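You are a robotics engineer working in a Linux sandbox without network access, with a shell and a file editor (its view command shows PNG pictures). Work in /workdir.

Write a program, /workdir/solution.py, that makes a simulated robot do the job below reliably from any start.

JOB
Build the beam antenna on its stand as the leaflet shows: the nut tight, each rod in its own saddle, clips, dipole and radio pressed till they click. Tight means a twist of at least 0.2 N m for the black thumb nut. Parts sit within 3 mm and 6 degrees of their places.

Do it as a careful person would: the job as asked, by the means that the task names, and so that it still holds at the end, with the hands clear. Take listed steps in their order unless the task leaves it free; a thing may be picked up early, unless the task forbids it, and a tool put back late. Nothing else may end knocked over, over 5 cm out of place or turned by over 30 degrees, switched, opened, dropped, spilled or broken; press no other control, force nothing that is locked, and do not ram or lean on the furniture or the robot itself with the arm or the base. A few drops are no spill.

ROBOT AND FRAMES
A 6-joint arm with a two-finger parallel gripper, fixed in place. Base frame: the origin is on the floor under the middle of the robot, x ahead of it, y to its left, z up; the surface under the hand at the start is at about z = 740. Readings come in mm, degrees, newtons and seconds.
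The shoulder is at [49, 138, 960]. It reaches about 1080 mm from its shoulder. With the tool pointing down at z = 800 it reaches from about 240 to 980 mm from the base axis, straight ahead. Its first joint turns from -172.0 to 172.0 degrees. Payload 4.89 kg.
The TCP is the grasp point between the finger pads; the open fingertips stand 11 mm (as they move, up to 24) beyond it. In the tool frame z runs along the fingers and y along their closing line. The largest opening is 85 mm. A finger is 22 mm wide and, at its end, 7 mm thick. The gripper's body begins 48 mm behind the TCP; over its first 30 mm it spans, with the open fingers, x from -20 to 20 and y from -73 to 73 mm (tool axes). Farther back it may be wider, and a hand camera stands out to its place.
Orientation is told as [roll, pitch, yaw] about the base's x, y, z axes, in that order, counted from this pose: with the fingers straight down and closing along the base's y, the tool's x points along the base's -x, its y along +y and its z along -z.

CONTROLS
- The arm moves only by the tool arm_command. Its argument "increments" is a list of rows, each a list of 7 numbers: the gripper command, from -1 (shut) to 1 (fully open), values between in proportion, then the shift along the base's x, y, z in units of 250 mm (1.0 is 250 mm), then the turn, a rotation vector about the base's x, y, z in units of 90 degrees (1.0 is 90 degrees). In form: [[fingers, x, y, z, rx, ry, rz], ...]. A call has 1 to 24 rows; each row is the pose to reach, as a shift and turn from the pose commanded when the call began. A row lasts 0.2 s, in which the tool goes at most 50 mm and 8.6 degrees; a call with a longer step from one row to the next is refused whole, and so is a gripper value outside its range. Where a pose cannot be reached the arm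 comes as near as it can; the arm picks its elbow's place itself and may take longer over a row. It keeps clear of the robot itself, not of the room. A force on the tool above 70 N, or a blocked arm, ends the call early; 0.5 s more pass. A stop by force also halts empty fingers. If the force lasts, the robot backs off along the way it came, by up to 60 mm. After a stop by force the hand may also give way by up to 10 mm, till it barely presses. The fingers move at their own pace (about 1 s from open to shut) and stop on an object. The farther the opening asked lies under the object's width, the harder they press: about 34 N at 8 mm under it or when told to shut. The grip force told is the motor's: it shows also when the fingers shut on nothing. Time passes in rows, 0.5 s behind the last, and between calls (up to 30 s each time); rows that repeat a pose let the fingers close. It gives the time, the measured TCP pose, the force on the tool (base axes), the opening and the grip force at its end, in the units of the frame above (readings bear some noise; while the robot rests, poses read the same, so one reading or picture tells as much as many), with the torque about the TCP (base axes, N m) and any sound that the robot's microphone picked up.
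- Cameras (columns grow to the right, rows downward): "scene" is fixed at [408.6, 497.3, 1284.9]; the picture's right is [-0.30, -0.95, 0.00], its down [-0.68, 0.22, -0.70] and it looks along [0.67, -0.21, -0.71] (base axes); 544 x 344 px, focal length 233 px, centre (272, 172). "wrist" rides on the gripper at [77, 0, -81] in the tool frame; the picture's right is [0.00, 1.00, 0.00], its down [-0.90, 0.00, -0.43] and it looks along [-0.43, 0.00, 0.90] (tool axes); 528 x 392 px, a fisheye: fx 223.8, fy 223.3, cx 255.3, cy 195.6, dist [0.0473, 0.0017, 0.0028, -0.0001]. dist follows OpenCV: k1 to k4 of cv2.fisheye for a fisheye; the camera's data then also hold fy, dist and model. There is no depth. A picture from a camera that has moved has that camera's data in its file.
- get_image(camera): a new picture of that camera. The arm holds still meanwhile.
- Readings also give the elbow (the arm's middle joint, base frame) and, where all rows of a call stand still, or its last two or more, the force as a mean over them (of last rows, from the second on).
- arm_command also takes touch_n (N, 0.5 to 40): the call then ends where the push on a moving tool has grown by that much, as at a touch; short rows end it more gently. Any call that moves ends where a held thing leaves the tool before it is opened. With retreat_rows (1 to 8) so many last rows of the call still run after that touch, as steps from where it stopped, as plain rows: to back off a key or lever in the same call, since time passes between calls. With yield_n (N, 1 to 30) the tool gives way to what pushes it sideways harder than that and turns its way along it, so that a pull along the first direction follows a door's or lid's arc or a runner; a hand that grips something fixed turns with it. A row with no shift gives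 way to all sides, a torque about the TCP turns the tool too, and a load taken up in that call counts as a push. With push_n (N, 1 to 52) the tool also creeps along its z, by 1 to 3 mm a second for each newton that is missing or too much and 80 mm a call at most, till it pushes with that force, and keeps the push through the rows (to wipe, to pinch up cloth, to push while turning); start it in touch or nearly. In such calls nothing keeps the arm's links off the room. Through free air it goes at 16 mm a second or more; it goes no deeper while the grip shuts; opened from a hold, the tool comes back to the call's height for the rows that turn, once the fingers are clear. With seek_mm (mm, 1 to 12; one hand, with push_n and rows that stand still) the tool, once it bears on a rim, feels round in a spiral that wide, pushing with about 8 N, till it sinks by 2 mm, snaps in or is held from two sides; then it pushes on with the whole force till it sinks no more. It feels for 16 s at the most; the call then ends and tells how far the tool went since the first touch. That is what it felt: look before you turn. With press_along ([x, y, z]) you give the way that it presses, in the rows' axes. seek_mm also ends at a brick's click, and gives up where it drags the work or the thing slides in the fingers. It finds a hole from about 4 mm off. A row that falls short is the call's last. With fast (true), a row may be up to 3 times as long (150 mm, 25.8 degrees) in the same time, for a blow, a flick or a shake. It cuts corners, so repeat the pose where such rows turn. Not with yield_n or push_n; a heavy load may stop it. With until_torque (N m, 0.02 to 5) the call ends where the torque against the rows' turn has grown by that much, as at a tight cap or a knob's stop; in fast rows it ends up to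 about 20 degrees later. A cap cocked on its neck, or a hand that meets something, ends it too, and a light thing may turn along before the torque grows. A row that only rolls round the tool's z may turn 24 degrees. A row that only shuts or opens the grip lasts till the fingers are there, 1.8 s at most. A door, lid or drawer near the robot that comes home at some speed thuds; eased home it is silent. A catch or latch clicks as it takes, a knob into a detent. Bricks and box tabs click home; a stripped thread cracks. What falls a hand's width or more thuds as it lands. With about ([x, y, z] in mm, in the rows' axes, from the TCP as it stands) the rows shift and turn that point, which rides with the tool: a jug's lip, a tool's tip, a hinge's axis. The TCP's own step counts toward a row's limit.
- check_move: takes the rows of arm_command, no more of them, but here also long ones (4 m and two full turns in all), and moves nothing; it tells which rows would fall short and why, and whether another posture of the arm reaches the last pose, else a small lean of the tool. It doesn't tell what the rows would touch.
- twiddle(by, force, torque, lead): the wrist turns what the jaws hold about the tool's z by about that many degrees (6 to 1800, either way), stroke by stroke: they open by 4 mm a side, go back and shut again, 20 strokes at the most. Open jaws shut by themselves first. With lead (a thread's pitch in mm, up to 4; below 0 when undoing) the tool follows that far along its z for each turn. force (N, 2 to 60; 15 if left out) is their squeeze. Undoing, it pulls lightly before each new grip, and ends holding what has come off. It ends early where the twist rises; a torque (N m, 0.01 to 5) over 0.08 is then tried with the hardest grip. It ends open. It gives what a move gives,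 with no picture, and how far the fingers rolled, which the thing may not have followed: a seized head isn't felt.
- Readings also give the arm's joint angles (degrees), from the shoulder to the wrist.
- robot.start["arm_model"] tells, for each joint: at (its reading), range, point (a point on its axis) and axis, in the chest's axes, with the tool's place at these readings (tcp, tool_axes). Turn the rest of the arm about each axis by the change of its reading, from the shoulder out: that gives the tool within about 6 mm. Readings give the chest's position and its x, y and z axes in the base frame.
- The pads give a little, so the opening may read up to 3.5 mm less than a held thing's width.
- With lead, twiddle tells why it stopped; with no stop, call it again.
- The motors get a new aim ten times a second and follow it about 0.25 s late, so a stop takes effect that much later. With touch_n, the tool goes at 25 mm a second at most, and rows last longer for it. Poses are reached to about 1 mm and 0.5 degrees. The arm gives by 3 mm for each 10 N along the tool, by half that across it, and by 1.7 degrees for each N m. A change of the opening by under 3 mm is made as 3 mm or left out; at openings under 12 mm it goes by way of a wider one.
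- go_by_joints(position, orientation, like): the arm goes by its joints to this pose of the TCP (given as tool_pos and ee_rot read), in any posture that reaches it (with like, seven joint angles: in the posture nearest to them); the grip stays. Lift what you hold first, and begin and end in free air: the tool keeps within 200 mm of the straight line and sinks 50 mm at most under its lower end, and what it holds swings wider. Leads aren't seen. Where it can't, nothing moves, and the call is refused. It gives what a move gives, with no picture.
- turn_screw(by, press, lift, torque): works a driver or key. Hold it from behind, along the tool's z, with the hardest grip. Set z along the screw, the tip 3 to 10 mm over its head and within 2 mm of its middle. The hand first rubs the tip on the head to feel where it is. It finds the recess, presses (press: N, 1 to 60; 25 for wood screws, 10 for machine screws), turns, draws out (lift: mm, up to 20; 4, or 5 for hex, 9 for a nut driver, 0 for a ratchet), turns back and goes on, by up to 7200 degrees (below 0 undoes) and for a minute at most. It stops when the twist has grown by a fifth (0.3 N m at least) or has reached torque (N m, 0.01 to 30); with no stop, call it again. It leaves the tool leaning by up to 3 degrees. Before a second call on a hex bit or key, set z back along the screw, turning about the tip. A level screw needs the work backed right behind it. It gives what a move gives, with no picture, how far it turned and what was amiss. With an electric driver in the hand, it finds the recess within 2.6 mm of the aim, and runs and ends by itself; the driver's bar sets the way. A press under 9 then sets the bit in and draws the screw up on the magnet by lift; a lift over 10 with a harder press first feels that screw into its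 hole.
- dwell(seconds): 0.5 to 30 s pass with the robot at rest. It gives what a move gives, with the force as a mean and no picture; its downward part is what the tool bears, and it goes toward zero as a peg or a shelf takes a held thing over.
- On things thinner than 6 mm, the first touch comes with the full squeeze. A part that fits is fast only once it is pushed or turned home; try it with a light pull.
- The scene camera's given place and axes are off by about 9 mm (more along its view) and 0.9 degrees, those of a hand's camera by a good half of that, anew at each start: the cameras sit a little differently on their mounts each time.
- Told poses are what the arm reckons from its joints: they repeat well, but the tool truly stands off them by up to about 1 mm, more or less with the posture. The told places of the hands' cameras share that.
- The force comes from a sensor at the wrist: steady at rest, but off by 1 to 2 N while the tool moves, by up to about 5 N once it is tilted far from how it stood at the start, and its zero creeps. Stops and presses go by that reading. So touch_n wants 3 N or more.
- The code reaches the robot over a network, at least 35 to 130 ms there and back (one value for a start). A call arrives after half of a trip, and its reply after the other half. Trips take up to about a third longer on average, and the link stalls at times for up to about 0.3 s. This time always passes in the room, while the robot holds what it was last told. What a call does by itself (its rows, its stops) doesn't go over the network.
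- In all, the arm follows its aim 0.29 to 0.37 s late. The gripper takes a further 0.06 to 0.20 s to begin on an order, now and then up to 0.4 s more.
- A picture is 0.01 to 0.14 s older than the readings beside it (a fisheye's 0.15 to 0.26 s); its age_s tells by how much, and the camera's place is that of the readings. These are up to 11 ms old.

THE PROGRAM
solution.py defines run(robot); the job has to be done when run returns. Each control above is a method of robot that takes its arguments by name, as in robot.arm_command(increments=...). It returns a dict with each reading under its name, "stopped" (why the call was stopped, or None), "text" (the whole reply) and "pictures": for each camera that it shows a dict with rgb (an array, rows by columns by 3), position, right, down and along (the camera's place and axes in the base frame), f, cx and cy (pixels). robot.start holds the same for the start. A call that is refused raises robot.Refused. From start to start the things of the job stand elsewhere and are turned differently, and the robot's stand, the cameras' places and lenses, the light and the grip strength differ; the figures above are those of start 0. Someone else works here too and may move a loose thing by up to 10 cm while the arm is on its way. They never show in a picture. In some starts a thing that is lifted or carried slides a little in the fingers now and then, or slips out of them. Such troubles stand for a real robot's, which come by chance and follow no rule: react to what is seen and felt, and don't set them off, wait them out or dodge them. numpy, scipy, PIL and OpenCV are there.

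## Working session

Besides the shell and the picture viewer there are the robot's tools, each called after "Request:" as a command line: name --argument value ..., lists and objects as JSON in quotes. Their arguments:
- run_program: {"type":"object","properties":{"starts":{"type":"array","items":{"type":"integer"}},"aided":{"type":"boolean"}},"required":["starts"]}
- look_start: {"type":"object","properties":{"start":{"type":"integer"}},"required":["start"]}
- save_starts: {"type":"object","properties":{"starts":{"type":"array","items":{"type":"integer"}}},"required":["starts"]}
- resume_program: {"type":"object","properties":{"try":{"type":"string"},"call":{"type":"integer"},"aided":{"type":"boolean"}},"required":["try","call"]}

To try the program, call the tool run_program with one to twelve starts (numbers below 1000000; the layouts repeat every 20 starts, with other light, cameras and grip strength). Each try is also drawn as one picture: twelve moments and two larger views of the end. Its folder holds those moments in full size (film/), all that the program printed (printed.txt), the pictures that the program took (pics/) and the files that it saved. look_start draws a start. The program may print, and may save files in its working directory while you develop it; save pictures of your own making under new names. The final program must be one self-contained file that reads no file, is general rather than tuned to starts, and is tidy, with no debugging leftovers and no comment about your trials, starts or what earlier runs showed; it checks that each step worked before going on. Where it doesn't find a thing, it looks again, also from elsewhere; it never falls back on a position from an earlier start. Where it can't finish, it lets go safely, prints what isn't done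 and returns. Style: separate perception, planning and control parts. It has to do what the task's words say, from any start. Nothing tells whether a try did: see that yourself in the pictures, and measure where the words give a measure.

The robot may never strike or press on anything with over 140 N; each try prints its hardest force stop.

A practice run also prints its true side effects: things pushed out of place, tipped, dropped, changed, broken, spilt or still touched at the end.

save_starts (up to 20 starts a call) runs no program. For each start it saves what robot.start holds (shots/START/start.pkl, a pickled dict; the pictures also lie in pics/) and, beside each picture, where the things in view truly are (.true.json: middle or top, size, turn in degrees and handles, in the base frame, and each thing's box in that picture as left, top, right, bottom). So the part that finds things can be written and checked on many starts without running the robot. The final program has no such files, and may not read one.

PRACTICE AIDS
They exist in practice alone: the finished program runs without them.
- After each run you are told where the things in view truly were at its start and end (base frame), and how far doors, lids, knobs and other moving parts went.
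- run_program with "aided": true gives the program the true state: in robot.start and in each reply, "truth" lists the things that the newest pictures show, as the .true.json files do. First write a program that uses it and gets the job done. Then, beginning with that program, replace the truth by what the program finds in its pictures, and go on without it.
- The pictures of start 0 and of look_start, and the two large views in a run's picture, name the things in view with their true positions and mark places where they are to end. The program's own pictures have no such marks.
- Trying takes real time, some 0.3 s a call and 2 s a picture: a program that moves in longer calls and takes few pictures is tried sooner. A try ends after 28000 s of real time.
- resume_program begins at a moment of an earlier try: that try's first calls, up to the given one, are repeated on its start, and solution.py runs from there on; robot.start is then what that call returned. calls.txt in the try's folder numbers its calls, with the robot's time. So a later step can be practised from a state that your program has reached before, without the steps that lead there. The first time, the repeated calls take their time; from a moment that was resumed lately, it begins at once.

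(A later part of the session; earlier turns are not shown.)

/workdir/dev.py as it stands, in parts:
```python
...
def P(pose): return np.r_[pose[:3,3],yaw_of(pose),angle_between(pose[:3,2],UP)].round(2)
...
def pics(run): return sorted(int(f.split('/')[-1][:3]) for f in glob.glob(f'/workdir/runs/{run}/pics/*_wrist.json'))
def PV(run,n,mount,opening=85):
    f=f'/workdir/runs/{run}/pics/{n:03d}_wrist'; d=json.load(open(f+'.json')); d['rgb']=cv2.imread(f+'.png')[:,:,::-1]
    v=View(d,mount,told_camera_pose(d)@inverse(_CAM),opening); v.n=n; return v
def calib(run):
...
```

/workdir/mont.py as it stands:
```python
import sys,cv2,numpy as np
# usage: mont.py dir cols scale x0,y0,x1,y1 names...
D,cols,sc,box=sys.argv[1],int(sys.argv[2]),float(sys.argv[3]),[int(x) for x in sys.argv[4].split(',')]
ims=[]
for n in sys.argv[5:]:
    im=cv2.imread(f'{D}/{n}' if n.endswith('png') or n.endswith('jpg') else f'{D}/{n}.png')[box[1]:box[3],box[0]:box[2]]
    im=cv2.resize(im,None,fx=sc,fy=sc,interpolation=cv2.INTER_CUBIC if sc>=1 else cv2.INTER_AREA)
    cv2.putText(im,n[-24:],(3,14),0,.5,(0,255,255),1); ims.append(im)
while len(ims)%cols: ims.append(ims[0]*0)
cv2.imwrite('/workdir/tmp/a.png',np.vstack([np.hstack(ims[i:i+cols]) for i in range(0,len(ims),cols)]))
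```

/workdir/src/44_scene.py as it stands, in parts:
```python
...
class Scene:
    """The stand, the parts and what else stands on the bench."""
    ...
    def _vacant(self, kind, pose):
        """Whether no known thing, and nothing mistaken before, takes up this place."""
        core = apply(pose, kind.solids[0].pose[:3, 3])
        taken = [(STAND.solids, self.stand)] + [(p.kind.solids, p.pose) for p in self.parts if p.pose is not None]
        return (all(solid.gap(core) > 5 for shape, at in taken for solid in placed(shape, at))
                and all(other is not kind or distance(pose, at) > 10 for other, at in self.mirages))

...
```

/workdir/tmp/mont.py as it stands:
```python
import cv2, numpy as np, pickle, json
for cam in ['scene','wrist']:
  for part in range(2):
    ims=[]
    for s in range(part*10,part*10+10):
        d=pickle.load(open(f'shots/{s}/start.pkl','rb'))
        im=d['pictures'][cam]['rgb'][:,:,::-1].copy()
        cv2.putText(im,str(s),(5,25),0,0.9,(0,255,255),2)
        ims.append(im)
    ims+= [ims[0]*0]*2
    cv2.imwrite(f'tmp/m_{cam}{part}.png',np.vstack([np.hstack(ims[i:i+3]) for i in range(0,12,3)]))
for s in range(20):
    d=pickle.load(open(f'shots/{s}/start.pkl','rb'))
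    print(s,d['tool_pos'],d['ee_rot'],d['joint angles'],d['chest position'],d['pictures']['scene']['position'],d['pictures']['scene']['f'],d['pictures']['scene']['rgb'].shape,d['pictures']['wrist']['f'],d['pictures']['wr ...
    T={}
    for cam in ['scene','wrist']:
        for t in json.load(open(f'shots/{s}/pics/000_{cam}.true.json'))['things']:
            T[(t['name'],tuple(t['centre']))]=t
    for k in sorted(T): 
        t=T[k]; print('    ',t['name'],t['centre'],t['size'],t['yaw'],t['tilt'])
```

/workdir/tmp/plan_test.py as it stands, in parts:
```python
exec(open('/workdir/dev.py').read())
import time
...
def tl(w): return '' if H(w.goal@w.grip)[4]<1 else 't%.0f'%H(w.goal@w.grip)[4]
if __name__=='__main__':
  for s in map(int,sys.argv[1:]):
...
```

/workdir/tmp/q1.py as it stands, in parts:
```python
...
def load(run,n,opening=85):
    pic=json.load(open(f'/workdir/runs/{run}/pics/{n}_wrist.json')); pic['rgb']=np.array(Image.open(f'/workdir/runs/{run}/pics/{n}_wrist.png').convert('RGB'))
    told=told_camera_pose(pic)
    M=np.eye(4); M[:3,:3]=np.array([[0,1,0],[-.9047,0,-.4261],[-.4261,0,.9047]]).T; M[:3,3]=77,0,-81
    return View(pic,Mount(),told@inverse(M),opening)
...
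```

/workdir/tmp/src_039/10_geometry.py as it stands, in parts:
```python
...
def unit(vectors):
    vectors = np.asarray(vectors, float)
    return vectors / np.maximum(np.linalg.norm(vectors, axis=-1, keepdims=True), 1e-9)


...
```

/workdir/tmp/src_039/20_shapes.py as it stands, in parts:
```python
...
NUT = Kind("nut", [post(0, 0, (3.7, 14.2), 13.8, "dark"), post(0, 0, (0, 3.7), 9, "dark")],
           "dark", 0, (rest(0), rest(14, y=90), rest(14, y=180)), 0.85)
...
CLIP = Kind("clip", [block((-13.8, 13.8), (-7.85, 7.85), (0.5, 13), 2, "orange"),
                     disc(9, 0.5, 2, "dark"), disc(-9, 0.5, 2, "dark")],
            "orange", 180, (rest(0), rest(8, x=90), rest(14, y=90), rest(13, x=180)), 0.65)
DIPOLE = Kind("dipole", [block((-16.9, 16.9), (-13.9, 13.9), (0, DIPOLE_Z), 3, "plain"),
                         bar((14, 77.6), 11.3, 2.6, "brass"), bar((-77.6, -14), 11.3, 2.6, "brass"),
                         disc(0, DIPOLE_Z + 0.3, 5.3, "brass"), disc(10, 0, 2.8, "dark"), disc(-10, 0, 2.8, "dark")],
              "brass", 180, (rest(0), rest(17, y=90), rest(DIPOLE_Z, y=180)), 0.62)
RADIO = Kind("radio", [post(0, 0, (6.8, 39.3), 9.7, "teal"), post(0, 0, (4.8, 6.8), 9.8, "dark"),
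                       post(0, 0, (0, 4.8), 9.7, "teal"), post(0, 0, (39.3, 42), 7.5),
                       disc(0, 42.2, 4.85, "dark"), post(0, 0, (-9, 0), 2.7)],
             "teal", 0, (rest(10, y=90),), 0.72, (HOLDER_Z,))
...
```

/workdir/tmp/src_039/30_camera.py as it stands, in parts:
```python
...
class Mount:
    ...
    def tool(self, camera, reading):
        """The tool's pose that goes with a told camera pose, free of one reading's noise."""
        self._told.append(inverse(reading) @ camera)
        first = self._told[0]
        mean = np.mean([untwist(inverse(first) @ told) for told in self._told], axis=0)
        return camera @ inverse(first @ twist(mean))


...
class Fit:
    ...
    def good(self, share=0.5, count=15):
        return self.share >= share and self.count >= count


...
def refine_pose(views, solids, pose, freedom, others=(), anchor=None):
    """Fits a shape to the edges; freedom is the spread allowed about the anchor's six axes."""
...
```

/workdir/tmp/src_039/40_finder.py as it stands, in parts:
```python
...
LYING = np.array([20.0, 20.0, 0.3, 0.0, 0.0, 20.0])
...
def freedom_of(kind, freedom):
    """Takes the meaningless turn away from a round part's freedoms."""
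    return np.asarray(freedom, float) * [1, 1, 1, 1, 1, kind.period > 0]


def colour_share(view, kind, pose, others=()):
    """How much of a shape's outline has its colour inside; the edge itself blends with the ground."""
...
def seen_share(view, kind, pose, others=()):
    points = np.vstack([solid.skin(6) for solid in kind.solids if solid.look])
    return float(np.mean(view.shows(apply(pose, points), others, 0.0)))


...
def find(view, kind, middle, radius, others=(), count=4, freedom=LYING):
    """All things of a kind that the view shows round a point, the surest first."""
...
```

```bash
cd /workdir && python3 mont.py runs/044_start307/pics 3 1 0,0,528,392 002_wrist 005_wrist 007_wrist 273_wrist 278_wrist 283_wrist 287_wrist 292_wrist 300_wrist; cat tmp/cams.py; sed -n 1,60p dev.py
```

```text
import sys,json,glob,numpy as np
for f in sorted(glob.glob(sys.argv[1]+'/pics/*_wrist.json')):
    n=int(f.split('/')[-1][:3])
    if int(sys.argv[2])<=n<=int(sys.argv[3]):
        d=json.load(open(f)); c=np.array(d['position']); R=np.array([d['right'],d['down'],d['along']]).T
        T=np.array([[0,1,0],[-.9026,0,-.4305],[-.4305,0,.9026]]).T
        Rt=R@T.T; tcp=c-Rt@[77,0,-81]
        print(n,np.round(tcp).astype(int),'slant %d'%np.degrees(np.arccos(-Rt[2,2].clip(-1,1))),end=' | ')
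import pickle,sys,glob,os
for f in sorted(glob.glob('/workdir/src/[0-9]*.py')): exec(compile(open(f).read(),f,'exec'))
R0=np.diag([-1.,1,-1])
def tp(r):
    T=shift(*r['tool_pos']); T[:3,:3]=Rotation.from_euler('xyz',r['ee_rot'],degrees=True).as_matrix()@R0; return T
def overlay(view,items,scale=3,box=None,gam=.6,edges=True):
    im=(255*np.clip(view.rgb/255,0,1)**gam).astype(np.uint8)[:,:,::-1]
    outs=[Outline(view,s,p,2) for s,p in items]; outs=[o for o in outs if o.count]
    if box is None:
        px=np.vstack([o.pixels for o in outs]) if outs else np.array([[100,100],[400,300]]); lo=np.maximum(px.min(0)-10,0).astype(int); hi=(px.max(0)+10).astype(int); box=(*lo,*hi)
    im=cv2.resize(im[box[1]:box[3],box[0]:box[2]],None,fx=scale,fy=scale,interpolation=cv2.INTER_CUBIC)
    for o in outs:
        f,s=o.edges(1.5)
        for p,ff,ss in zip(o.pixels,f,s):
            q=((p-box[:2]+.5)*scale-.5)
            cv2.circle(im,(int(round(q[0])),int(round(q[1]))),1,(0,255,0) if ss>.5 and abs(ff)<.9 else (0,0,255),-1)
    return im
def tile(ims,width=1700,name='/workdir/tmp/a.png'):
    rows=[];row=[];w=0
    for im in ims:
        if row and w+im.shape[1]>width: rows.append(row);row=[];w=0
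        row.append(im);w+=im.shape[1]+3
    rows.append(row); out=np.zeros((sum(max(i.shape[0] for i in r)+3 for r in rows),max(sum(i.shape[1]+3 for i in r) for r in rows),3),np.uint8); y=0
    for r in rows:
        x=0
        for im in r: out[y:y+im.shape[0],x:x+im.shape[1]]=im; x+=im.shape[1]+3
        y+=max(i.shape[0] for i in r)+3
    cv2.imwrite(name,out)
def fitdims(views,build,dims,free,pose,freedom,mount=False,iters=8):
    dims=dict(dims)
    for it in range(iters):
        reach=3 if it<3 else 1.5
        A=[];F=[];S=[]
        sol=build(dims)
        for v in views:
            o=Outline(v,sol,pose,reach)
            if not o.count: continue
            f,s=o.edges(reach)
            own=np.argmin([np.abs(x.gap(o.points))+(0 if x.look else 9)+(o.looks!=x.look)*5 for x in sol],0)
            cols=[];base=o.points.copy()
            for k in free:
                d2=dict(dims);d2[k]+=.05;s2=build(d2);P=base.copy()
                for i,(a,b) in enumerate(zip(sol,s2)):
                    m=own==i
                    if m.any(): P[m]=apply(b.pose,apply(inverse(a.pose),base[m])*(b.half+1e-9)/(a.half+1e-9))
                o.points=P; cols.append(o.across(pose)/.05); o.points=base
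            A.append(np.c_[o.slopes(pose),o.mount_slopes(pose),np.ones(o.count),np.array(cols).T.reshape(o.count,-1)]);F.append(f);S.append(s)
        A=np.vstack(A);F=np.hstack(F);S=np.hstack(S)
        pr=1/np.r_[np.maximum(freedom,1e-3),[10 if mount else 1e-3]*6,.3,[2]*len(free)]**2; st=np.zeros(A.shape[1])
        for _ in range(5):
            w=edge_weights(F-A@st,S,reach/2)/.5**2; H=(A.T*w)@A+np.diag(pr); st=np.linalg.solve(H,(A.T*w)@F)
        pose=pose@twist(st[:6]); views[0].mount.error=views[0].mount.error+st[6:12]
        for k,x in zip(free,st[13:]): dims[k]+=x
    sd=np.sqrt(np.diag(np.linalg.inv(H))); r=(F-A@st)[S>.5]
    print('pose',untwist(pose).round(2),'mount',views[0].mount.error.round(2),sd[6:12].round(2) if mount else '','bias %.2f'%st[12],'mad %.2f'%np.median(abs(r)),len(r),len(F))
    print('  ',' '.join(f'{k}={dims[k]:.2f}({s:.2f})' for k,s in zip(free,sd[13:])))
    return dims,pose
NAMES={'boom':'antenna boom','nut':'black thumb nut','clip':'orange rod clip','dipole':'white dipole block','radio':'teal link radio','leaflet':'leaflet','stand':'x',**{c+' rod':c+' antenna rod' for c in RODS}}
np.set_printoptions(suppress=True,linewidth=200,precision=2)
def LV(run,n,mount=None):
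```

View /workdir/tmp/a.png

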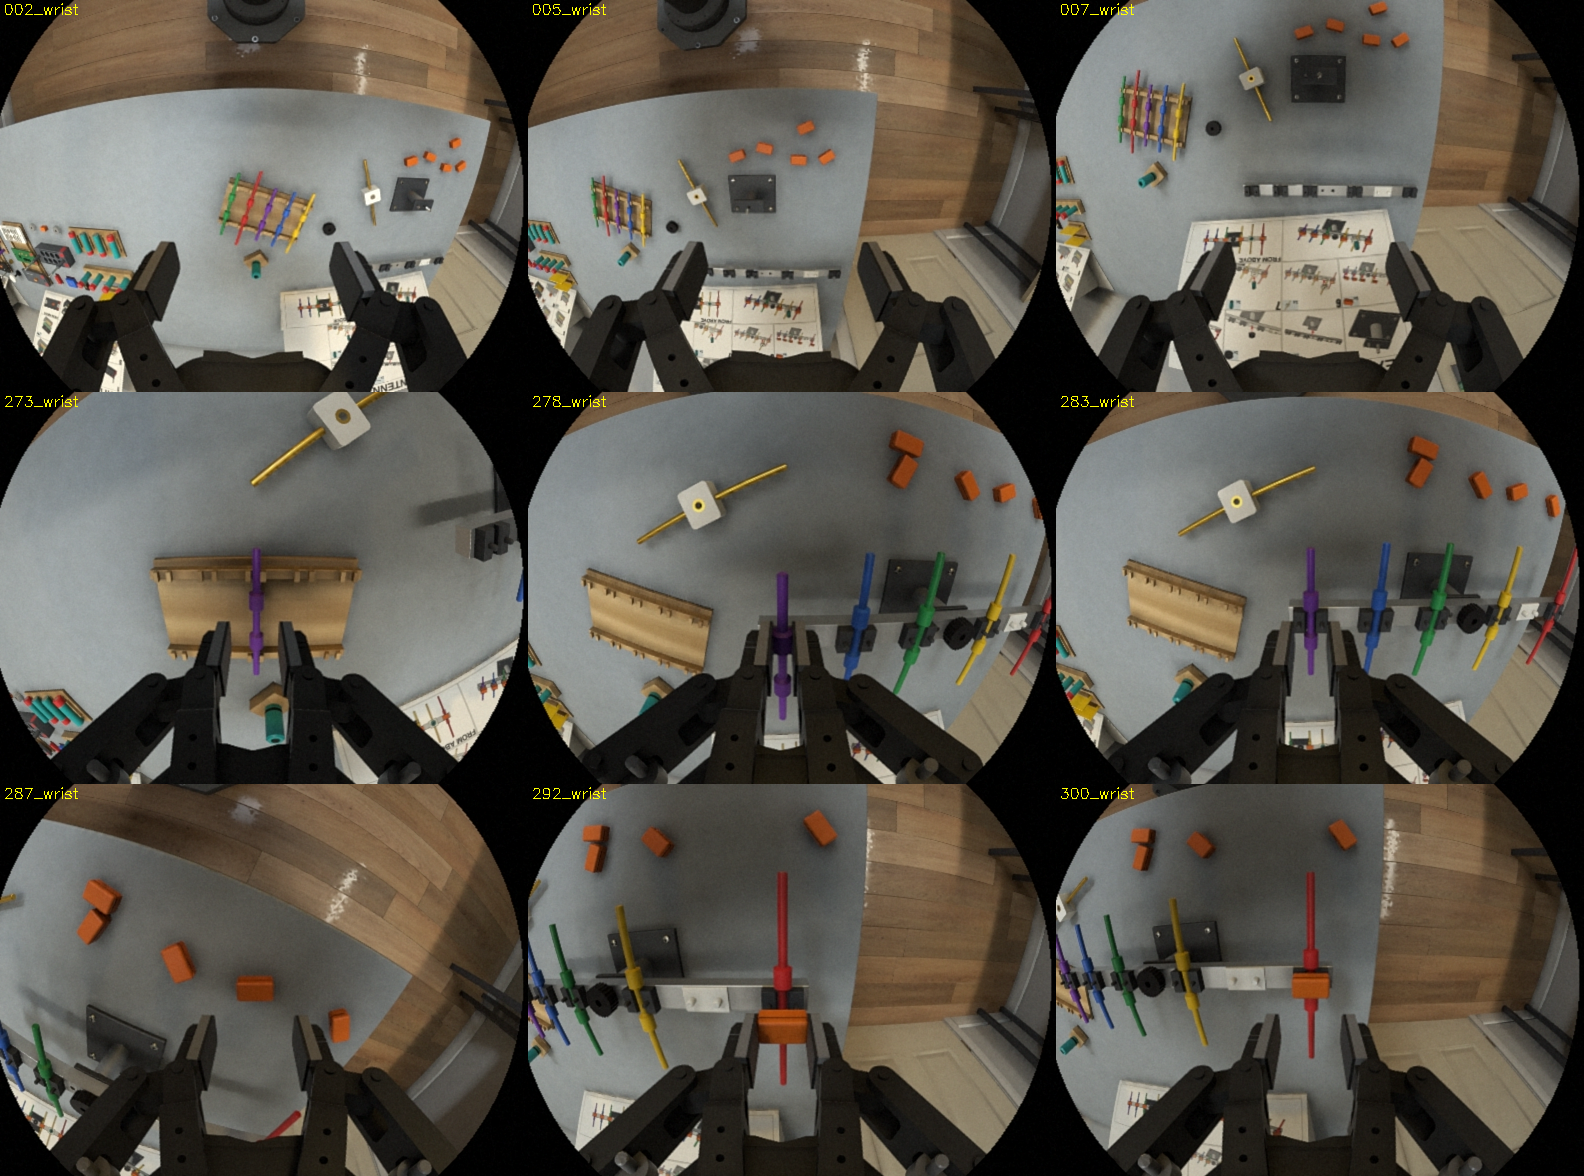

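```bash
cd /workdir && python3 tmp/cams.py runs/044_start307* 315 370; echo; sed -n 60,110p dev.py; cat hooks.py | head -80
```

```text
319 [672 381 900] slant 0 | 324 [ 778 -347  820] slant 0 | 329 [ 778 -437 1051] slant 0 | 331 [ 778 -256 1051] slant 0 | 335 [ 774 -588  821] slant 14 | 342 [ 664 -595 1051] slant 0 | 344 [ 746 -497 1051] slant 0 | 346 [ 740 -506 1051] slant 0 | 348 [ 558   18 1052] slant 0 | 350 [ 558  418 1051] slant 0 | 354 [521 300 821] slant 0 | 360 [671 298 867] slant 0 | 368 [671 300 899] slant 0 | 
def LV(run,n,mount=None):
    d=pickle.load(open(glob.glob(f'/workdir/runs/{run}*/v{n:03d}.pkl')[0],'rb'))
    m=Mount(); m.error=d['error']; v=View(d['pic'],m,d['tool'],d['opening']); v.truth=d['truth']
    if mount is not None: v.mount=mount
    return v
def P(pose): return np.r_[pose[:3,3],yaw_of(pose),angle_between(pose[:3,2],UP)].round(2)
def H(pose): return np.r_[pose[:3,3],heading(pose),angle_between(pose[:3,2],-UP)].round(2)
def show(run,ns,box=(150,130,370,330),scale=2.5,gam=.7):
    ims=[]
    for n in ns:
        v=LV(run,n); im=(255*np.clip(v.rgb/255,0,1)**gam).astype(np.uint8)[box[1]:box[3],box[0]:box[2],::-1]
        im=cv2.resize(im,None,fx=scale,fy=scale,interpolation=cv2.INTER_CUBIC); cv2.putText(im,str(n),(3,18),0,.7,(0,255,255),2); ims.append(im)
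    tile(ims)
def state(run,n=None):
    import base64,zlib
    fs=sorted(glob.glob(f'/workdir/runs/{run}*/state_*.txt'),key=lambda f:int(f.split('_')[-1][:-4])); fs=[f for f in fs if n is None or int(f.split('_')[-1][:-4])<=n]
    d=pickle.loads(zlib.decompress(base64.b64decode(open(fs[-1]).read()))); sc=Scene(); sc.stand=d['stand']
    if 'seats' in d: sc.parts=[sc.parts[i] for i in d['seats']]
    for p,l in zip(sc.parts,d.get('lost',[]) if len(d.get('lost',[]))!=1 else d['lost']*20): p.lost_at=l
    for p,(q,m,*f) in zip(sc.parts,d['parts']): p.pose,p.mounted,p.fast=q,m,(f or [m])[0]
    sc.fixtures={k:({'rest':ROD_REST,'holder':HOLDER}[k],v) for k,v in d['fix'].items()}
    for n,(i,q) in enumerate(d.get('extra',[])): sc.fixtures[n]=(SEATS[i][0].solids,q)
    o,room=d['bench']; sc.bench=Bench(o+700); sc.bench.bare=room%2>0; sc.bench.used=room>1; sc.bench.add([],sc.things()); return sc
import json
_CAM=np.eye(4); _CAM[:3,:3]=np.array([[0,1,0],[-.9026,0,-.4305],[-.4305,0,.9026]]).T; _CAM[:3,3]=[77,0,-81]
def pics(run): return sorted(int(f.split('/')[-1][:3]) for f in glob.glob(f'/workdir/runs/{run}/pics/*_wrist.json'))
def PV(run,n,mount,opening=85):
    f=f'/workdir/runs/{run}/pics/{n:03d}_wrist'; d=json.load(open(f+'.json')); d['rgb']=cv2.imread(f+'.png')[:,:,::-1]
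    v=View(d,mount,told_camera_pose(d)@inverse(_CAM),opening); v.n=n; return v
def calib(run):
    m=Mount(); vs=[PV(run,n,m) for n in pics(run)[1:11]]
    S=[(v,find_stand(v,v.tool[:2,3],380)) for v in vs[:4]]; S=[s for s in S if s[1] is not None]
    views=[v for v,_ in S]; stand=fit_mount(views,[p for _,p in S]).pose
    for v in vs[4:]:
        p=find_stand(v,stand[:2,3],80)
        if p is not None:
            poses=[stand]*len(views)+[p]; views.append(v); stand=fit_mount(views,poses).pose
    return m,toward_pin(views,stand)
Part.sit=lambda p:setattr(p,"mounted",True)

# ---- dev hooks ----
import pickle as _pk, time as _tm, sys as _sys, base64 as _b64, zlib as _zl, traceback as _tb
np.set_printoptions(suppress=True,linewidth=200,precision=2)
_LOG=open('log.txt','w')
_N=[0,0]; _T0=_tm.process_time()
def log(*a): print(f'[{_N[0]} v{_N[1]} {_tm.process_time()-_T0:.0f}s]',*a,file=_LOG,flush=True)
def P(pose): return None if pose is None else np.r_[pose[:3,3],yaw_of(pose),angle_between(pose[:3,2],UP)].round(2)
def H(pose): return np.r_[pose[:3,3],heading(pose),angle_between(pose[:3,2],-UP)].round(2)
class _Spy:
    def __init__(s,r): s.r=r; s.start=r.start; s.Refused=r.Refused
    def __getattr__(s,n):
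        def f(**k):
            r=getattr(s.r,n)(**k); _N[0]+=1
            if n=='get_image': s.img=r; return r
            k2={a:b for a,b in k.items() if a not in('increments','press_along')}
            extra=[l for l in r['text'].split('\n') if not l.startswith(('time','tool_pos','ee_rot','contact_f','torque','width','gripper_f','joint','elbow','chest','mean force'))]
            if 'tool_pos' in r: log('   ',n[:7],len(k.get('increments',[])),k2 or '',H(tool_pose(r)),'F',np.array(r['contact_force']),'T',np.array(r['torque']),'w',r['width'],'t',r['time'],*extra)
            else: log(n,r['text'])
            return r
        return f
def _wrap(cls,name,before=None,after=None):
    old=getattr(cls,name) if cls else globals()[name]
    def f(*a,**k):
        x=before(*a,**k) if before else None
        r=old(*a,**k)
        if after: after(r,x,*a,**k)
        return r
    setattr(cls,name,f) if cls else globals().__setitem__(name,f)
_ai=Arm.__init__
Arm.__init__=lambda s,robot,mount: _ai(s,_Spy(robot),mount)
def _looked(v,x,s):
    _N[1]+=1; v.n=_N[1]
    _pk.dump(dict(pic=s.robot.img['pictures']['wrist'],tool=v.tool,opening=s.opening,error=s.mount.error.copy(),truth=s.robot.img.get('truth')),open(f'v{_N[1]:03d}.pkl','wb'))
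_wrap(Arm,'look',after=_looked)
_LAST=[None]
_wrap(None,'refine_pose',after=lambda r,*a,**k:_LAST.__setitem__(0,r))
def _sh(): return '%.2f/%d'%(_LAST[0].share,_LAST[0].count)
_wrap(None,'fit_held',after=lambda r,x,v,kind,held,o:log('held',untwist(inverse(held)@r.pose),'%.2f/%d'%(r.share,r.count)))
_wrap(Scene,'refit',lambda s,v,p:p.pose,lambda r,x,s,v,p:log('refit',r,P(p.pose),'was',P(x),_sh()))
_wrap(Scene,'seated',after=lambda r,x,s,v,p:log('seated',p.kind.name,r,untwist(inverse(p.pose)@_LAST[0].pose),_sh()))
_wrap(Scene,'refit_boom',after=lambda r,x,s,v:log('boom now',P(s.boom.pose),_sh()))
_wrap(Scene,'sighted_goal',after=lambda r,x,s,v,p,g,h:log('sighted',(r-g)[:3,3],round(wrap(yaw_of(r)-yaw_of(g)),2),_sh()))
_wrap(Hand,'gap',after=lambda r,x,s,g:log('gap %.2f'%r))
_wrap(Surveyor,'survey',lambda s:(log('SURVEY'),s.scene.missing())[1],lambda r,x,s:[log('found',p.kind.name,P(p.pose)) for p in x])
_wrap(Surveyor,'_calibrate',after=lambda r,x,s,o:log('calib',s.arm.mount.error,P(s.scene.stand)))
_si=Setback.__init__
def _sinit(s,m): _si(s,m); log('SETBACK',m)
Setback.__init__=_sinit
def save_state(b):
    sc=b.scene
    d=dict(error=b.arm.mount.error,told=b.arm.mount._told[:12],stand=sc.stand,parts=[(p.pose,p.mounted,p.fast) for p in sc.parts],fix={k:v[1] for k,v in sc.fixtures.items() if isinstance(k,str)},extra=[(next(i for i,(kk,_) in enumerate(SEATS) if kk.solids is v[0]),v[1]) for k,v in sc.fixtures.items() if not isinstance(k,str)],seats=[next(i for i,(_,st) in enumerate(SEATS) if st is p.seat) for p in sc.parts],
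           fingers=b.arm.asked_opening,lost=[p.lost_at for p in sc.parts],aim=b.arm.aim,bench=None if sc.bench is None else (sc.bench.corner,sc.bench.bare.astype(np.uint8)+2*sc.bench.used.astype(np.uint8)))
    open(f'state_{_N[0]}.txt','w').write(_b64.b64encode(_zl.compress(_pk.dumps(d))).decode())
def load_state(b,txt,n=0):
    d=_pk.loads(_zl.decompress(_b64.b64decode(txt))); sc=b.scene; _N[0]=n
    b.arm.mount.error=d['error']; b.arm.mount._told=d['told']; sc.stand=d['stand']
    if 'seats' in d: sc.parts=[sc.parts[i] for i in d['seats']]
    for p,(q,m,*f) in zip(sc.parts,d['parts']): p.pose,p.mounted,p.fast=q,m,(f or [m])[0]; p.tumbled=q is None
    for p,l in zip(sc.parts,d['lost'] if len(d['lost'])>1 else d['lost']*20): p.lost_at=l
    sc.fixtures={k:({'rest':ROD_REST,'holder':HOLDER}[k],v) for k,v in d['fix'].items()}
    for n,(i,q) in enumerate(d.get('extra',[])): sc.fixtures[n]=(SEATS[i][0].solids,q)
    b.arm.asked_opening=d['fingers']; b.arm.aim=d['aim']
    if d.get('bench'):
        o,room=d['bench']; sc.bench=Bench(o+700); sc.bench.bare=room%2>0; sc.bench.used=room>1; sc.bench.add([],sc.things())
for _n in ('_mount','_park','_tighten','_push_home'):
    _wrap(Builder,_n,lambda b,p,*a,_n=_n:(log(_n[1:].upper(),p.kind.name,P(p.pose)),save_state(b)))
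_wrap(Hand,'pick',lambda s,p,w,refuge=None:log('way',w.pinch.point,w.pinch.closing,'open',w.opening,'back',w.back,H(w.source@w.grip),'>',H(w.goal@w.grip)))
_ARM=[None]
_wrap(Arm,'look',after=lambda r,x,s:_ARM.__setitem__(0,s))
_NAMES={'boom':'antenna boom','nut':'black thumb nut','clip':'orange rod clip','dipole':'white dipole block','radio':'teal link radio',**{c+' rod':c+' antenna rod' for c in RODS}}
def truth_of(kind,point=None):
    ts=[t for t in (_ARM[0].robot.img.get('truth') or []) if t['name'].startswith(_NAMES[kind.name]) or _NAMES[kind.name] in t['name']]
    if point is not None: ts=sorted(ts,key=lambda t:np.linalg.norm(np.array(t['centre'])-point))[:1]
    return [(t['centre'],t['yaw'],t['tilt']) for t in ts]
def _idd(r,x,s,vs,k,pt):
    f=_FT[0]
    log('IDENT',k.name,r is not None,[v.n for v in vs][:1],pt.round(),None if f.pose is None else (apply(f.pose,core_of(k)[0][:3,3]),f.pose[:3,2]),'%.2f/%d'%(f.share,f.count),'TRUTH',truth_of(k,pt))
_FT=[None]
_wrap(None,'fit_tumbled',after=lambda r,*a:_FT.__setitem__(0,r))
```

```bash
cd /workdir && python3 mont.py runs/044_start307/pics 2 1.4 0,0,528,392 324_wrist 331_wrist 335_wrist 329_wrist; ls runs | tr '\n' ' '; cat src/20_shapes.py
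```

```text
002_start1 003_start0 004_start0 005_start0 005_start1 005_start2 005_start3 005_start4 005_start5 005_start6 005_start7 005_start8 005_start9 006_start10 006_start11 006_start12 006_start13 006_start14 006_start15 006_start16 006_start17 006_start18 006_start19 007_start0 007_start14 007_start15 007_start18 007_start8 007_start9 008_start0 009_start13 010_start13 011_start13 012_start0 012_start16 012_start4 012_start9 013_start0 014_start0 015_start16 015_start21 015_start22 015_start23 015_start24 015_start25 015_start26 015_start27 015_start28 015_start29 015_start30 015_start31 016_start23 017_start100 017_start103 017_start105 017_start106 017_start107 017_start111 018_start100 018_start103 018_start105 018_start106 018_start107 018_start111 019_start101 019_start102 019_start104 019_start108 019_start109 019_start110 020_start101 021_start109 022_start109 023_start120 023_start121 023_start122 023_start123 023_start124 023_start125 023_start126 023_start127 023_start128 023_start129 023_start130 023_start131 024_start132 024_start133 024_start134 024_start135 024_start136 024_start137 024_start138 024_start139 024_start140 024_start143 024_start146 024_start148 025_start135 026_start135 027_start135 028_start200 028_start201 028_start202 028_start203 028_start204 028_start205 028_start206 028_start207 028_start208 028_start209 028_start210 028_start211 029_start212 029_start213 029_start214 029_start215 029_start216 029_start217 029_start218 029_start219 029_start220 029_start221 029_start222 029_start223 035_start1002 035_start1013 035_start1017 035_start1021 035_start1033 035_start1048 035_start1054 035_start1059 035_start1087 035_start1088 035_start1095 035_start218 036_start1048 037_start1048 038_start1048 039_start300 039_start301 039_start302 039_start303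 039_start304 039_start305 039_start306 039_start307 039_start308 039_start309 039_start310 039_start311 040_start307 041_start307 042_start307 043_start307 044_start300 044_start307 044_start309 # ----------------------------------------------------------------------------
# The kit and the hand. A part's origin is the middle of its underside (a
# rod's: the middle of its axis); x runs along the boom, towards its short rods.
# ----------------------------------------------------------------------------

BENCH_Z = 740.0
HEAD_Z = 55.0                # the stand's head, which bears the boom
STUD_Z = 78.5
PIN_X = 19.0
BAR_Z = 15.0                 # heights on the boom
GROOVE_Z = 18.0
SADDLE_Z = 24.0
PAD_X, PAD_Z = -95.0, 17.0
SADDLE_X = {"red": -150.0, "yellow": -40.0, "green": 42.0, "blue": 96.0, "purple": 150.0}
ROD_LENGTH = {"red": 168.0, "yellow": 146.0, "green": 138.0, "blue": 130.0, "purple": 122.0}
ROD_REST_Z = 19.5            # a rod's axis over the bench, on the rod rest
HOLDER_Z = 17.0              # the radio's holder
DIPOLE_Z = 20.0
NUT_START = 5.0              # so high over its seat the nut meets the thread
FULL_OPENING = 85.0


@dataclass(frozen=True, eq=False)
class Kind:
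    """What a part looks like and how it may lie."""
    name: str
    solids: list
    look: str                # the colour by which it is first spotted
    period: float            # it is the same after this turn about z; 0 if it is round
    rests: tuple             # the poses in which it can lie on the bench, the most upright first
    proof: float = 0.8       # so much of its outline must be seen to believe in it
    heights: tuple = (0.0,)  # it is first sought upright at these heights over the bench


def rest(height, x=0.0, y=0.0):
    return shift(z=height) @ turn(x, y)


def disc(x, z, radius, look):
    return post(x, 0, (z - 0.01, z + 0.01), radius, look)


def boom_solids():
    solids = [block((-168, 168), (-10, 10), (0, BAR_Z)),
              block((PAD_X - 17, PAD_X + 17), (-10, 10), (BAR_Z, PAD_Z)),
              disc(0, BAR_Z, 3.3, "dark"), disc(PIN_X, BAR_Z, 2.7, "dark")]
    for x in SADDLE_X.values():
        solids.append(block((x - 4, x + 4), (-10, 10), (BAR_Z, GROOVE_Z), look="dark"))
        for side in (1, -1):
            solids += [block((x + 3.4 * side, x + 14 * side), (-10, 10), (BAR_Z, SADDLE_Z), look="dark"),
                       post(x + 9 * side, 0, (SADDLE_Z, SADDLE_Z + 5), 2, "dark")]
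    return solids + [post(PAD_X + 10 * side, 0, (PAD_Z, PAD_Z + 7), 2.5) for side in (1, -1)]


def rod_kind(colour):
    half = ROD_LENGTH[colour] / 2 - 0.5
    solids = [bar((-half, half), 0, 2.9, colour), bar((12.6, 26), 0, 5.8, colour),
              bar((-26, -12.6), 0, 5.8, colour)]
    return Kind(colour + " rod", solids, colour, 180, (rest(6),), heights=(ROD_REST_Z, 6.0))


STAND = Kind("stand", [block((-44.7, 44.7), (-39.7, 39.7), (2.4, 5.6), 2, "dark"), post(0, 0, (5, 51), 10),
                       block((-25.8, 25.8), (-11.8, 11.8), (51, HEAD_Z + 0.3), look="dark"),
                       post(0, 0, (HEAD_Z, STUD_Z), 3)], "dark", 180, ())
BOOM = Kind("boom", boom_solids(), "dark", 360, (rest(0), rest(10, x=90), rest(10, x=-90)), 0.9)
NUT = Kind("nut", [post(0, 0, (3.7, 14.2), 13.8, "dark"), post(0, 0, (0, 3.7), 9, "dark")],
           "dark", 0, (rest(0), rest(14, y=90), rest(14, y=180)), 0.85)
RODS = {colour: rod_kind(colour) for colour in SADDLE_X}
CLIP = Kind("clip", [block((-13.8, 13.8), (-7.85, 7.85), (0.5, 13), 2, "orange"),
                     disc(9, 0.5, 2, "dark"), disc(-9, 0.5, 2, "dark")],
            "orange", 180, (rest(0), rest(8, x=90), rest(14, y=90), rest(13, x=180)), 0.65)
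DIPOLE = Kind("dipole", [block((-16.9, 16.9), (-13.9, 13.9), (0, DIPOLE_Z), 3, "plain"),
                         bar((14, 77.6), 11.3, 2.6, "brass"), bar((-77.6, -14), 11.3, 2.6, "brass"),
                         disc(0, DIPOLE_Z + 0.3, 5.3, "brass"), disc(10, 0, 2.8, "dark"), disc(-10, 0, 2.8, "dark")],
              "brass", 180, (rest(0), rest(17, y=90), rest(DIPOLE_Z, y=180)), 0.62)
RADIO = Kind("radio", [post(0, 0, (6.8, 39.3), 9.7, "teal"), post(0, 0, (4.8, 6.8), 9.8, "dark"),
                       post(0, 0, (0, 4.8), 9.7, "teal"), post(0, 0, (39.3, 42), 7.5),
                       disc(0, 42.2, 4.85, "dark"), post(0, 0, (-9, 0), 2.7)],
             "teal", 0, (rest(10, y=90),), 0.72, (HOLDER_Z,))
ROD_REST = [block((-85, 85), y, (0, z), look="wood") for y, z in (((-50, 50), 10), ((39, 47), 21), ((-47, -39), 21))]
HOLDER = [post(0, 0, (0, HOLDER_Z), 29, "wood")]

# The leaflet's order, with each part's seat on the boom.
SEATS = ([(BOOM, shift()), (NUT, shift(z=BAR_Z))]
         + [(RODS[colour], shift(x, 0, GROOVE_Z + 2.7)) for colour, x in SADDLE_X.items()]
         + [(CLIP, shift(x, 0, SADDLE_Z - 1)) for x in SADDLE_X.values()]
         + [(DIPOLE, shift(PAD_X, 0, PAD_Z)), (RADIO, shift(PAD_X, 0, PAD_Z + DIPOLE_Z))])


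def finger_length(opening):
    """How far the fingertips stand beyond the TCP; they swing back as they open."""
    return float(np.interp(opening, (0, 17, 30, 50, 70, 85), (24.6, 24.1, 23.3, 20.6, 15.9, 11.0)))


def hand_solids(opening, with_camera=True):
    """The hand in the tool frame."""
    tip, inner = finger_length(opening), opening / 2
    solids = [block((-20, 20), (-73, 73), (-78, -48)), post(0, 0, (-260, -72), 41)]
    for side in (1, -1):
        solids += [block((-11, 11), (side * inner, side * (inner + 7)), (tip - 38, tip)),
                   block((-8, 8), (side * (inner + 7), side * (inner + 15)), (tip - 38, tip - 4)),
                   block((-19, 19), (side * (inner + 3), side * (inner + 20)), (-48, tip - 36)),
                   block((-15, 15), (side * (inner + 15), side * min(inner + 42, 73)), (-48, tip - 41))]
    if with_camera:
        solids += [block((40, 100), (-25, 25), (-125, -68)), block((-64, -35), (-25, 25), (-140, -78))]
    return solids
```

View /workdir/tmp/a.png

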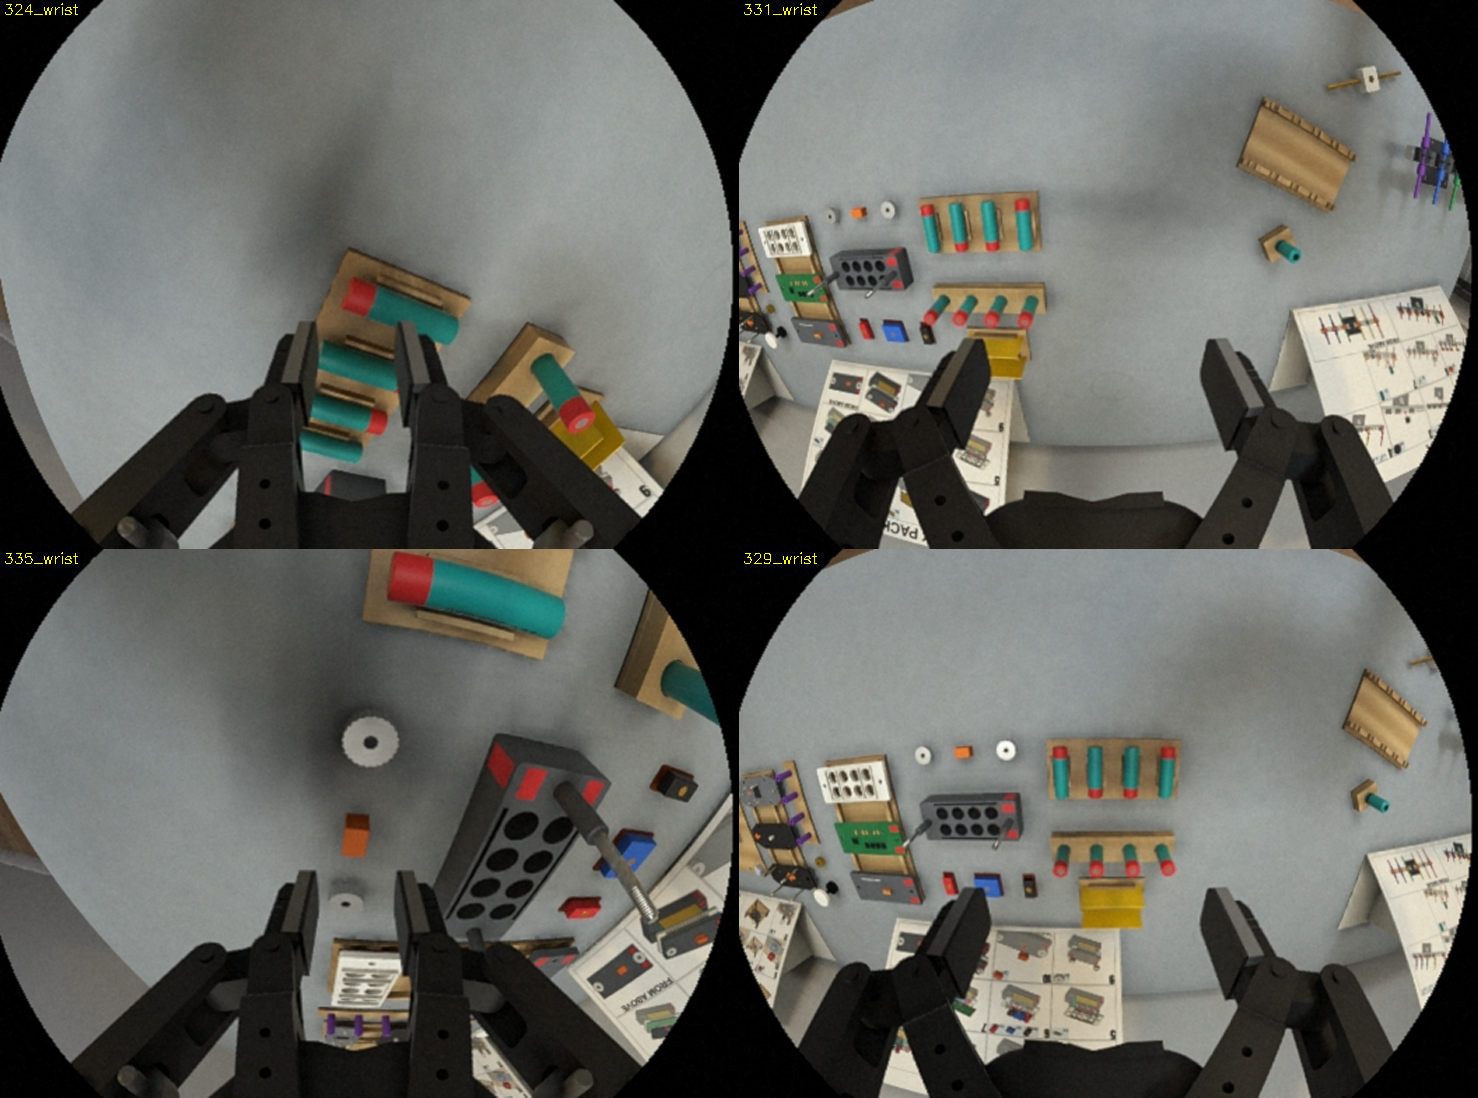

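```bash
cd /workdir && nproc && free -g | head -2 && cat > tmp/s1.py <<'EOF'
import sys; sys.path.insert(0,'/workdir')
exec(open('/workdir/dev.py').read())
from multiprocessing import Pool
def one(run):
    try:
        m,stand=calib(run)
        ov=[PV(run,n,m) for n in pics(run)[1:5]]
        sc=Scene(); sc.stand=stand
        out=[]
        for kind in (CLIP,NUT,DIPOLE,RADIO):
            for vi,view in enumerate(ov):
                for fit in find(view,kind,view.tool[:2,3],360,count=10 if kind in (CLIP,NUT) else 3):
                    if fit.good(kind.proof-0.15) and sc._vacant(kind,fit.pose):
                        screens=sc.screens((),fit.pose[:3,3])
                        w=[o for o in ov if o is view or (unit(o.eye-fit.pose[:3,3])[2]>0.65 and seen_share(o,kind,fit.pose,screens)>0.7)]
                        f=refine_pose(w,kind.solids,fit.pose,freedom_of(kind,LYING),screens)
                        out.append((kind.name,vi,fit.share,len(w),f.share,f.count,P(f.pose),np.linalg.norm((f.pose-stand)[:2,3]),max(unit(o.eye-f.pose[:3,3])[2] for o in w),[colour_share(o,kind,f.pose,screens) for o in w]))
        return run,stand,out
    except Exception as e:
        return run,None,repr(e)
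if __name__=='__main__':
    runs=[r for r in sorted(os.listdir('/workdir/runs')) if r[:3] in ('023','024','028','029','035','039','044')]
    with Pool(int(sys.argv[1])) as p: R=p.map(one,runs,1)
    pickle.dump(R,open('/workdir/tmp/s1.pkl','wb'))
EOF
time OMP_NUM_THREADS=1 OPENBLAS_NUM_THREADS=1 python3 tmp/s1.py $(nproc)
```

```text
2
               total        used        free      shared  buff/cache   available
Mem:               3           0           3           0           0           3
real	5m11.205s
user	10m4.823s
sys	0m8.036s
```

```bash
cd /workdir && cat > tmp/s2.py <<'EOF'
import pickle,numpy as np
np.set_printoptions(suppress=True,linewidth=200,precision=2)
R=pickle.load(open('/workdir/tmp/s1.pkl','rb'))
PROOF={'clip':.65,'nut':.85,'dipole':.62,'radio':.72}; N={'clip':5,'nut':1,'dipole':1,'radio':1}
for kind in PROOF:
    true=[];false=[]
    for run,stand,out in R:
        if stand is None: print(run,out); continue
        o=sorted([x for x in out if x[0]==kind and x[3]>1],key=lambda x:-x[4])
        acc=[]
        for x in o:
            if all(np.linalg.norm(x[6][:2]-a[6][:2])>12 for a in acc): acc.append(x)
        if len([a for a in acc if a[4]>PROOF[kind]-.1])<N[kind]: print('few',kind,run,len(acc))
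        true+=[(run,a) for a in acc[:N[kind]]]; false+=[(run,a) for a in acc[N[kind]:] if a[4]>PROOF[kind]-.15]
    s=np.array([a[4] for _,a in true]); d=np.array([a[7] for _,a in true])
    print(kind,'top share',np.percentile(s,[0,1,5,25,50]),'dist',np.percentile(d,[0,50,95,99,100]))
    for r,a in sorted(true,key=lambda t:t[1][4])[:6]: print('   low',r,a[1],'%.2f w%d %.2f/%d'%a[2:6],a[6],'d%d el %.2f'%a[7:9],np.array(a[9]))
    for r,a in sorted(false,key=lambda t:-t[1][4])[:16]: print('   extra',r,a[1],'%.2f w%d %.2f/%d'%a[2:6],a[6],'d%d el %.2f'%a[7:9],np.array(a[9]))
EOF
python3 tmp/s2.py
```

```text
few clip 023_start120 4
few clip 023_start121 4
few clip 023_start128 4
few clip 024_start132 4
few clip 024_start133 3
few clip 024_start138 4
few clip 024_start139 4
few clip 024_start140 4
few clip 024_start148 4
few clip 028_start201 4
few clip 028_start202 4
few clip 028_start208 4
few clip 029_start213 4
few clip 029_start218 4
few clip 029_start219 4
few clip 029_start220 4
few clip 029_start221 4
few clip 029_start222 4
few clip 035_start1002 4
few clip 035_start1013 4
few clip 035_start1021 5
few clip 035_start1033 3
few clip 035_start1048 4
few clip 035_start1059 4
few clip 035_start1088 4
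few clip 035_start218 5
few clip 039_start300 4
few clip 039_start301 4
few clip 039_start308 4
few clip 044_start300 5
clip top share [0.43 0.72 0.76 0.84 0.89] dist [ 73.95 135.48 193.76 238.36 695.05]
   low 035_start218 0 0.57 w2 0.43/46 [ 681.61 -345.51  740.03   82.59    0.  ] d695 el 0.76 [0.77 0.33]
   low 035_start1021 0 0.57 w2 0.46/52 [ 728.23 -247.04  740.    125.81    0.  ] d694 el 0.85 [0.54 0.29]
   low 044_start300 0 0.60 w2 0.48/48 [ 776.33 -296.83  740.    116.01    0.  ] d694 el 0.79 [0.91 0.35]
   low 028_start203 0 0.82 w3 0.71/73 [538.35 207.84 739.95  89.98   0.  ] d115 el 0.90 [1. 1. 1.]
   low 039_start303 0 0.82 w3 0.72/71 [538.39 208.94 740.02  87.7    0.  ] d115 el 0.90 [1. 1. 1.]
   low 029_start215 0 0.73 w4 0.72/96 [602.42 278.16 740.05 115.63   0.  ] d91 el 0.96 [1. 1. 1. 1.]
   extra 039_start307 0 0.64 w2 0.56/44 [ 778.54 -346.97  740.01  112.56    0.  ] d696 el 0.74 [0.9  0.42]
   extra 044_start307 0 0.59 w2 0.56/44 [ 777.68 -346.66  740.    113.67    0.  ] d695 el 0.74 [0.9  0.46]
   extra 023_start125 0 0.66 w2 0.55/48 [ 777.35 -297.75  740.01  114.48    0.  ] d695 el 0.79 [0.86 0.31]
   extra 029_start216 0 0.60 w2 0.53/46 [ 828.34 -296.7   740.02  118.8     0.  ] d695 el 0.77 [0.9  0.46]
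   extra 039_start304 0 0.59 w2 0.53/46 [ 776.5  -296.7   740.01  114.44    0.  ] d695 el 0.79 [0.85 0.27]
   extra 023_start124 0 0.59 w2 0.51/48 [ 777.53 -296.44  740.01  114.26    0.  ] d695 el 0.79 [0.82 0.31]
nut top share [0.97 0.98 1.   1.   1.  ] dist [ 78.62 121.73 471.18 471.69 471.9 ]
   low 029_start215 0 1.00 w3 0.97/74 [650.37 -58.17 739.95   0.     0.  ] d398 el 0.98 [1. 1. 1.]
   low 029_start220 1 1.00 w4 0.99/85 [589.98 400.62 740.13   0.     0.  ] d79 el 0.97 [1. 1. 1. 1.]
   low 023_start120 1 1.00 w4 1.00/87 [591.52 400.58 740.02   0.     0.  ] d79 el 0.97 [1. 1. 1. 1.]
   low 023_start121 0 1.00 w4 1.00/98 [551.03 193.43 740.08   0.     0.  ] d256 el 0.89 [1. 1. 1. 1.]
   low 023_start122 0 1.00 w4 1.00/92 [722.46 350.33 740.22   0.     0.  ] d103 el 1.00 [1. 1. 1. 1.]
   low 023_start123 0 1.00 w2 1.00/56 [ 662.04 -179.94  739.99    0.      0.  ] d471 el 0.90 [1. 1.]
dipole top share [0.72 0.74 0.77 0.83 0.86] dist [ 84.46 332.25 477.78 478.23 478.49]
   low 029_start212 3 0.82 w3 0.72/287 [872.91 -67.46 739.64  81.56   0.  ] d454 el 0.91 [1.   0.95 1.  ]
   low 035_start1054 3 0.74 w2 0.75/200 [949.14  29.25 739.82 158.53   0.  ] d470 el 0.84 [1. 1.]
   low 024_start134 3 0.73 w3 0.76/287 [947.92  28.59 740.05 158.37   0.  ] d470 el 0.85 [0.86 0.48 0.92]
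   low 029_start222 2 0.91 w4 0.77/399 [785.01 344.73 740.47 174.65   0.  ] d149 el 0.98 [0.79 1.   1.   1.  ]
   low 029_start216 0 0.74 w3 0.77/293 [890.19  -7.98 739.86  44.84   0.  ] d432 el 0.90 [0.98 1.   1.  ]
   low 029_start215 3 0.80 w3 0.78/301 [837.2  -68.15 740.23   5.13   0.  ] d440 el 0.93 [0.98 0.96 0.99]
   extra 029_start223 0 0.56 w4 0.58/407 [738.51  28.73 740.21 174.19   0.  ] d287 el 0.99 [0.78 0.73 0.79 0.85]
   extra 024_start133 3 0.57 w4 0.56/426 [726.75  61.78 740.39 177.22   0.  ] d344 el 0.99 [0.75 0.7  0.74 0.86]
   extra 024_start138 3 0.56 w4 0.55/424 [651.84  -2.74 740.46  15.13   0.  ] d353 el 0.99 [0.82 0.82 0.74 0.85]
   extra 039_start304 3 0.55 w3 0.55/310 [775.86  19.91 740.01   8.81   0.  ] d385 el 0.98 [0.48 0.75 0.8 ]
   extra 028_start207 2 0.55 w4 0.54/427 [678.33 236.14 740.78 111.32   0.  ] d103 el 0.97 [0.75 0.75 0.85 0.71]
   extra 023_start123 3 0.56 w3 0.53/329 [735.46  -1.   740.12 174.34   0.  ] d312 el 1.00 [0.75 0.74 0.77]
   extra 024_start143 3 0.57 w3 0.52/324 [734.62  -1.71 740.28 174.21   0.  ] d313 el 1.00 [0.78 0.77 0.83]
   extra 039_start309 3 0.56 w3 0.52/307 [793.22  -0.85 740.06 150.71   0.  ] d441 el 0.97 [0.79 0.66 0.8 ]
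   extra 024_start140 2 0.55 w4 0.51/426 [660.32 298.19 740.93  73.37   0.  ] d92 el 0.99 [0.69 0.82 0.84 0.74]
   extra 035_start1002 2 0.58 w3 0.51/312 [786.   362.56 739.96 174.63   0.  ] d139 el 0.97 [0.67 0.78 0.72]
   extra 044_start309 3 0.56 w3 0.51/306 [810.73  30.72 740.08 150.85   0.  ] d411 el 0.96 [0.75 0.74 0.78]
   extra 023_start129 3 0.56 w3 0.51/320 [793.1   -1.2  739.93 150.65   0.  ] d442 el 0.98 [0.78 0.66 0.84]
   extra 023_start123 3 0.57 w4 0.51/416 [738.86  33.07 740.17 174.23   0.  ] d282 el 0.99 [0.78 0.66 0.78 0.81]
   extra 039_start304 3 0.56 w4 0.51/398 [770.48  54.32 740.05   8.8    0.  ] d350 el 0.98 [0.45 0.66 0.75 0.8 ]
   extra 023_start122 2 0.56 w4 0.51/382 [786.8  362.78 740.23 174.54   0.  ] d139 el 0.97 [0.68 0.73 0.8  0.7 ]
   extra 039_start302 2 0.55 w4 0.51/392 [782.27 325.78 740.4  174.62   0.  ] d160 el 0.98 [0.54 0.78 0.83 0.73]
radio top share [0.81 0.82 0.83 0.87 0.91] dist [290.26 364.92 384.93 387.43 387.55]
   low 039_start300 0 0.91 w3 0.81/139 [922.78 114.29 757.2    0.     0.  ] d374 el 0.83 [1. 1. 1.]
   low 028_start209 3 0.89 w3 0.82/141 [919.61  90.55 757.16   0.     0.  ] d380 el 0.85 [0.96 1.   1.  ]
   low 044_start300 0 0.92 w3 0.82/142 [922.68 114.63 757.17   0.     0.  ] d373 el 0.83 [1. 1. 1.]
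   low 035_start218 1 0.65 w4 0.82/194 [729.99  98.24 757.26   0.     0.  ] d290 el 0.97 [1. 1. 1. 1.]
   low 024_start140 3 0.84 w2 0.83/103 [923.49 114.76 757.18   0.     0.  ] d374 el 0.83 [1. 1.]
   low 028_start208 2 0.90 w2 0.83/116 [782.89 169.61 757.13   0.     0.  ] d315 el 0.91 [0.8 1. ]
```

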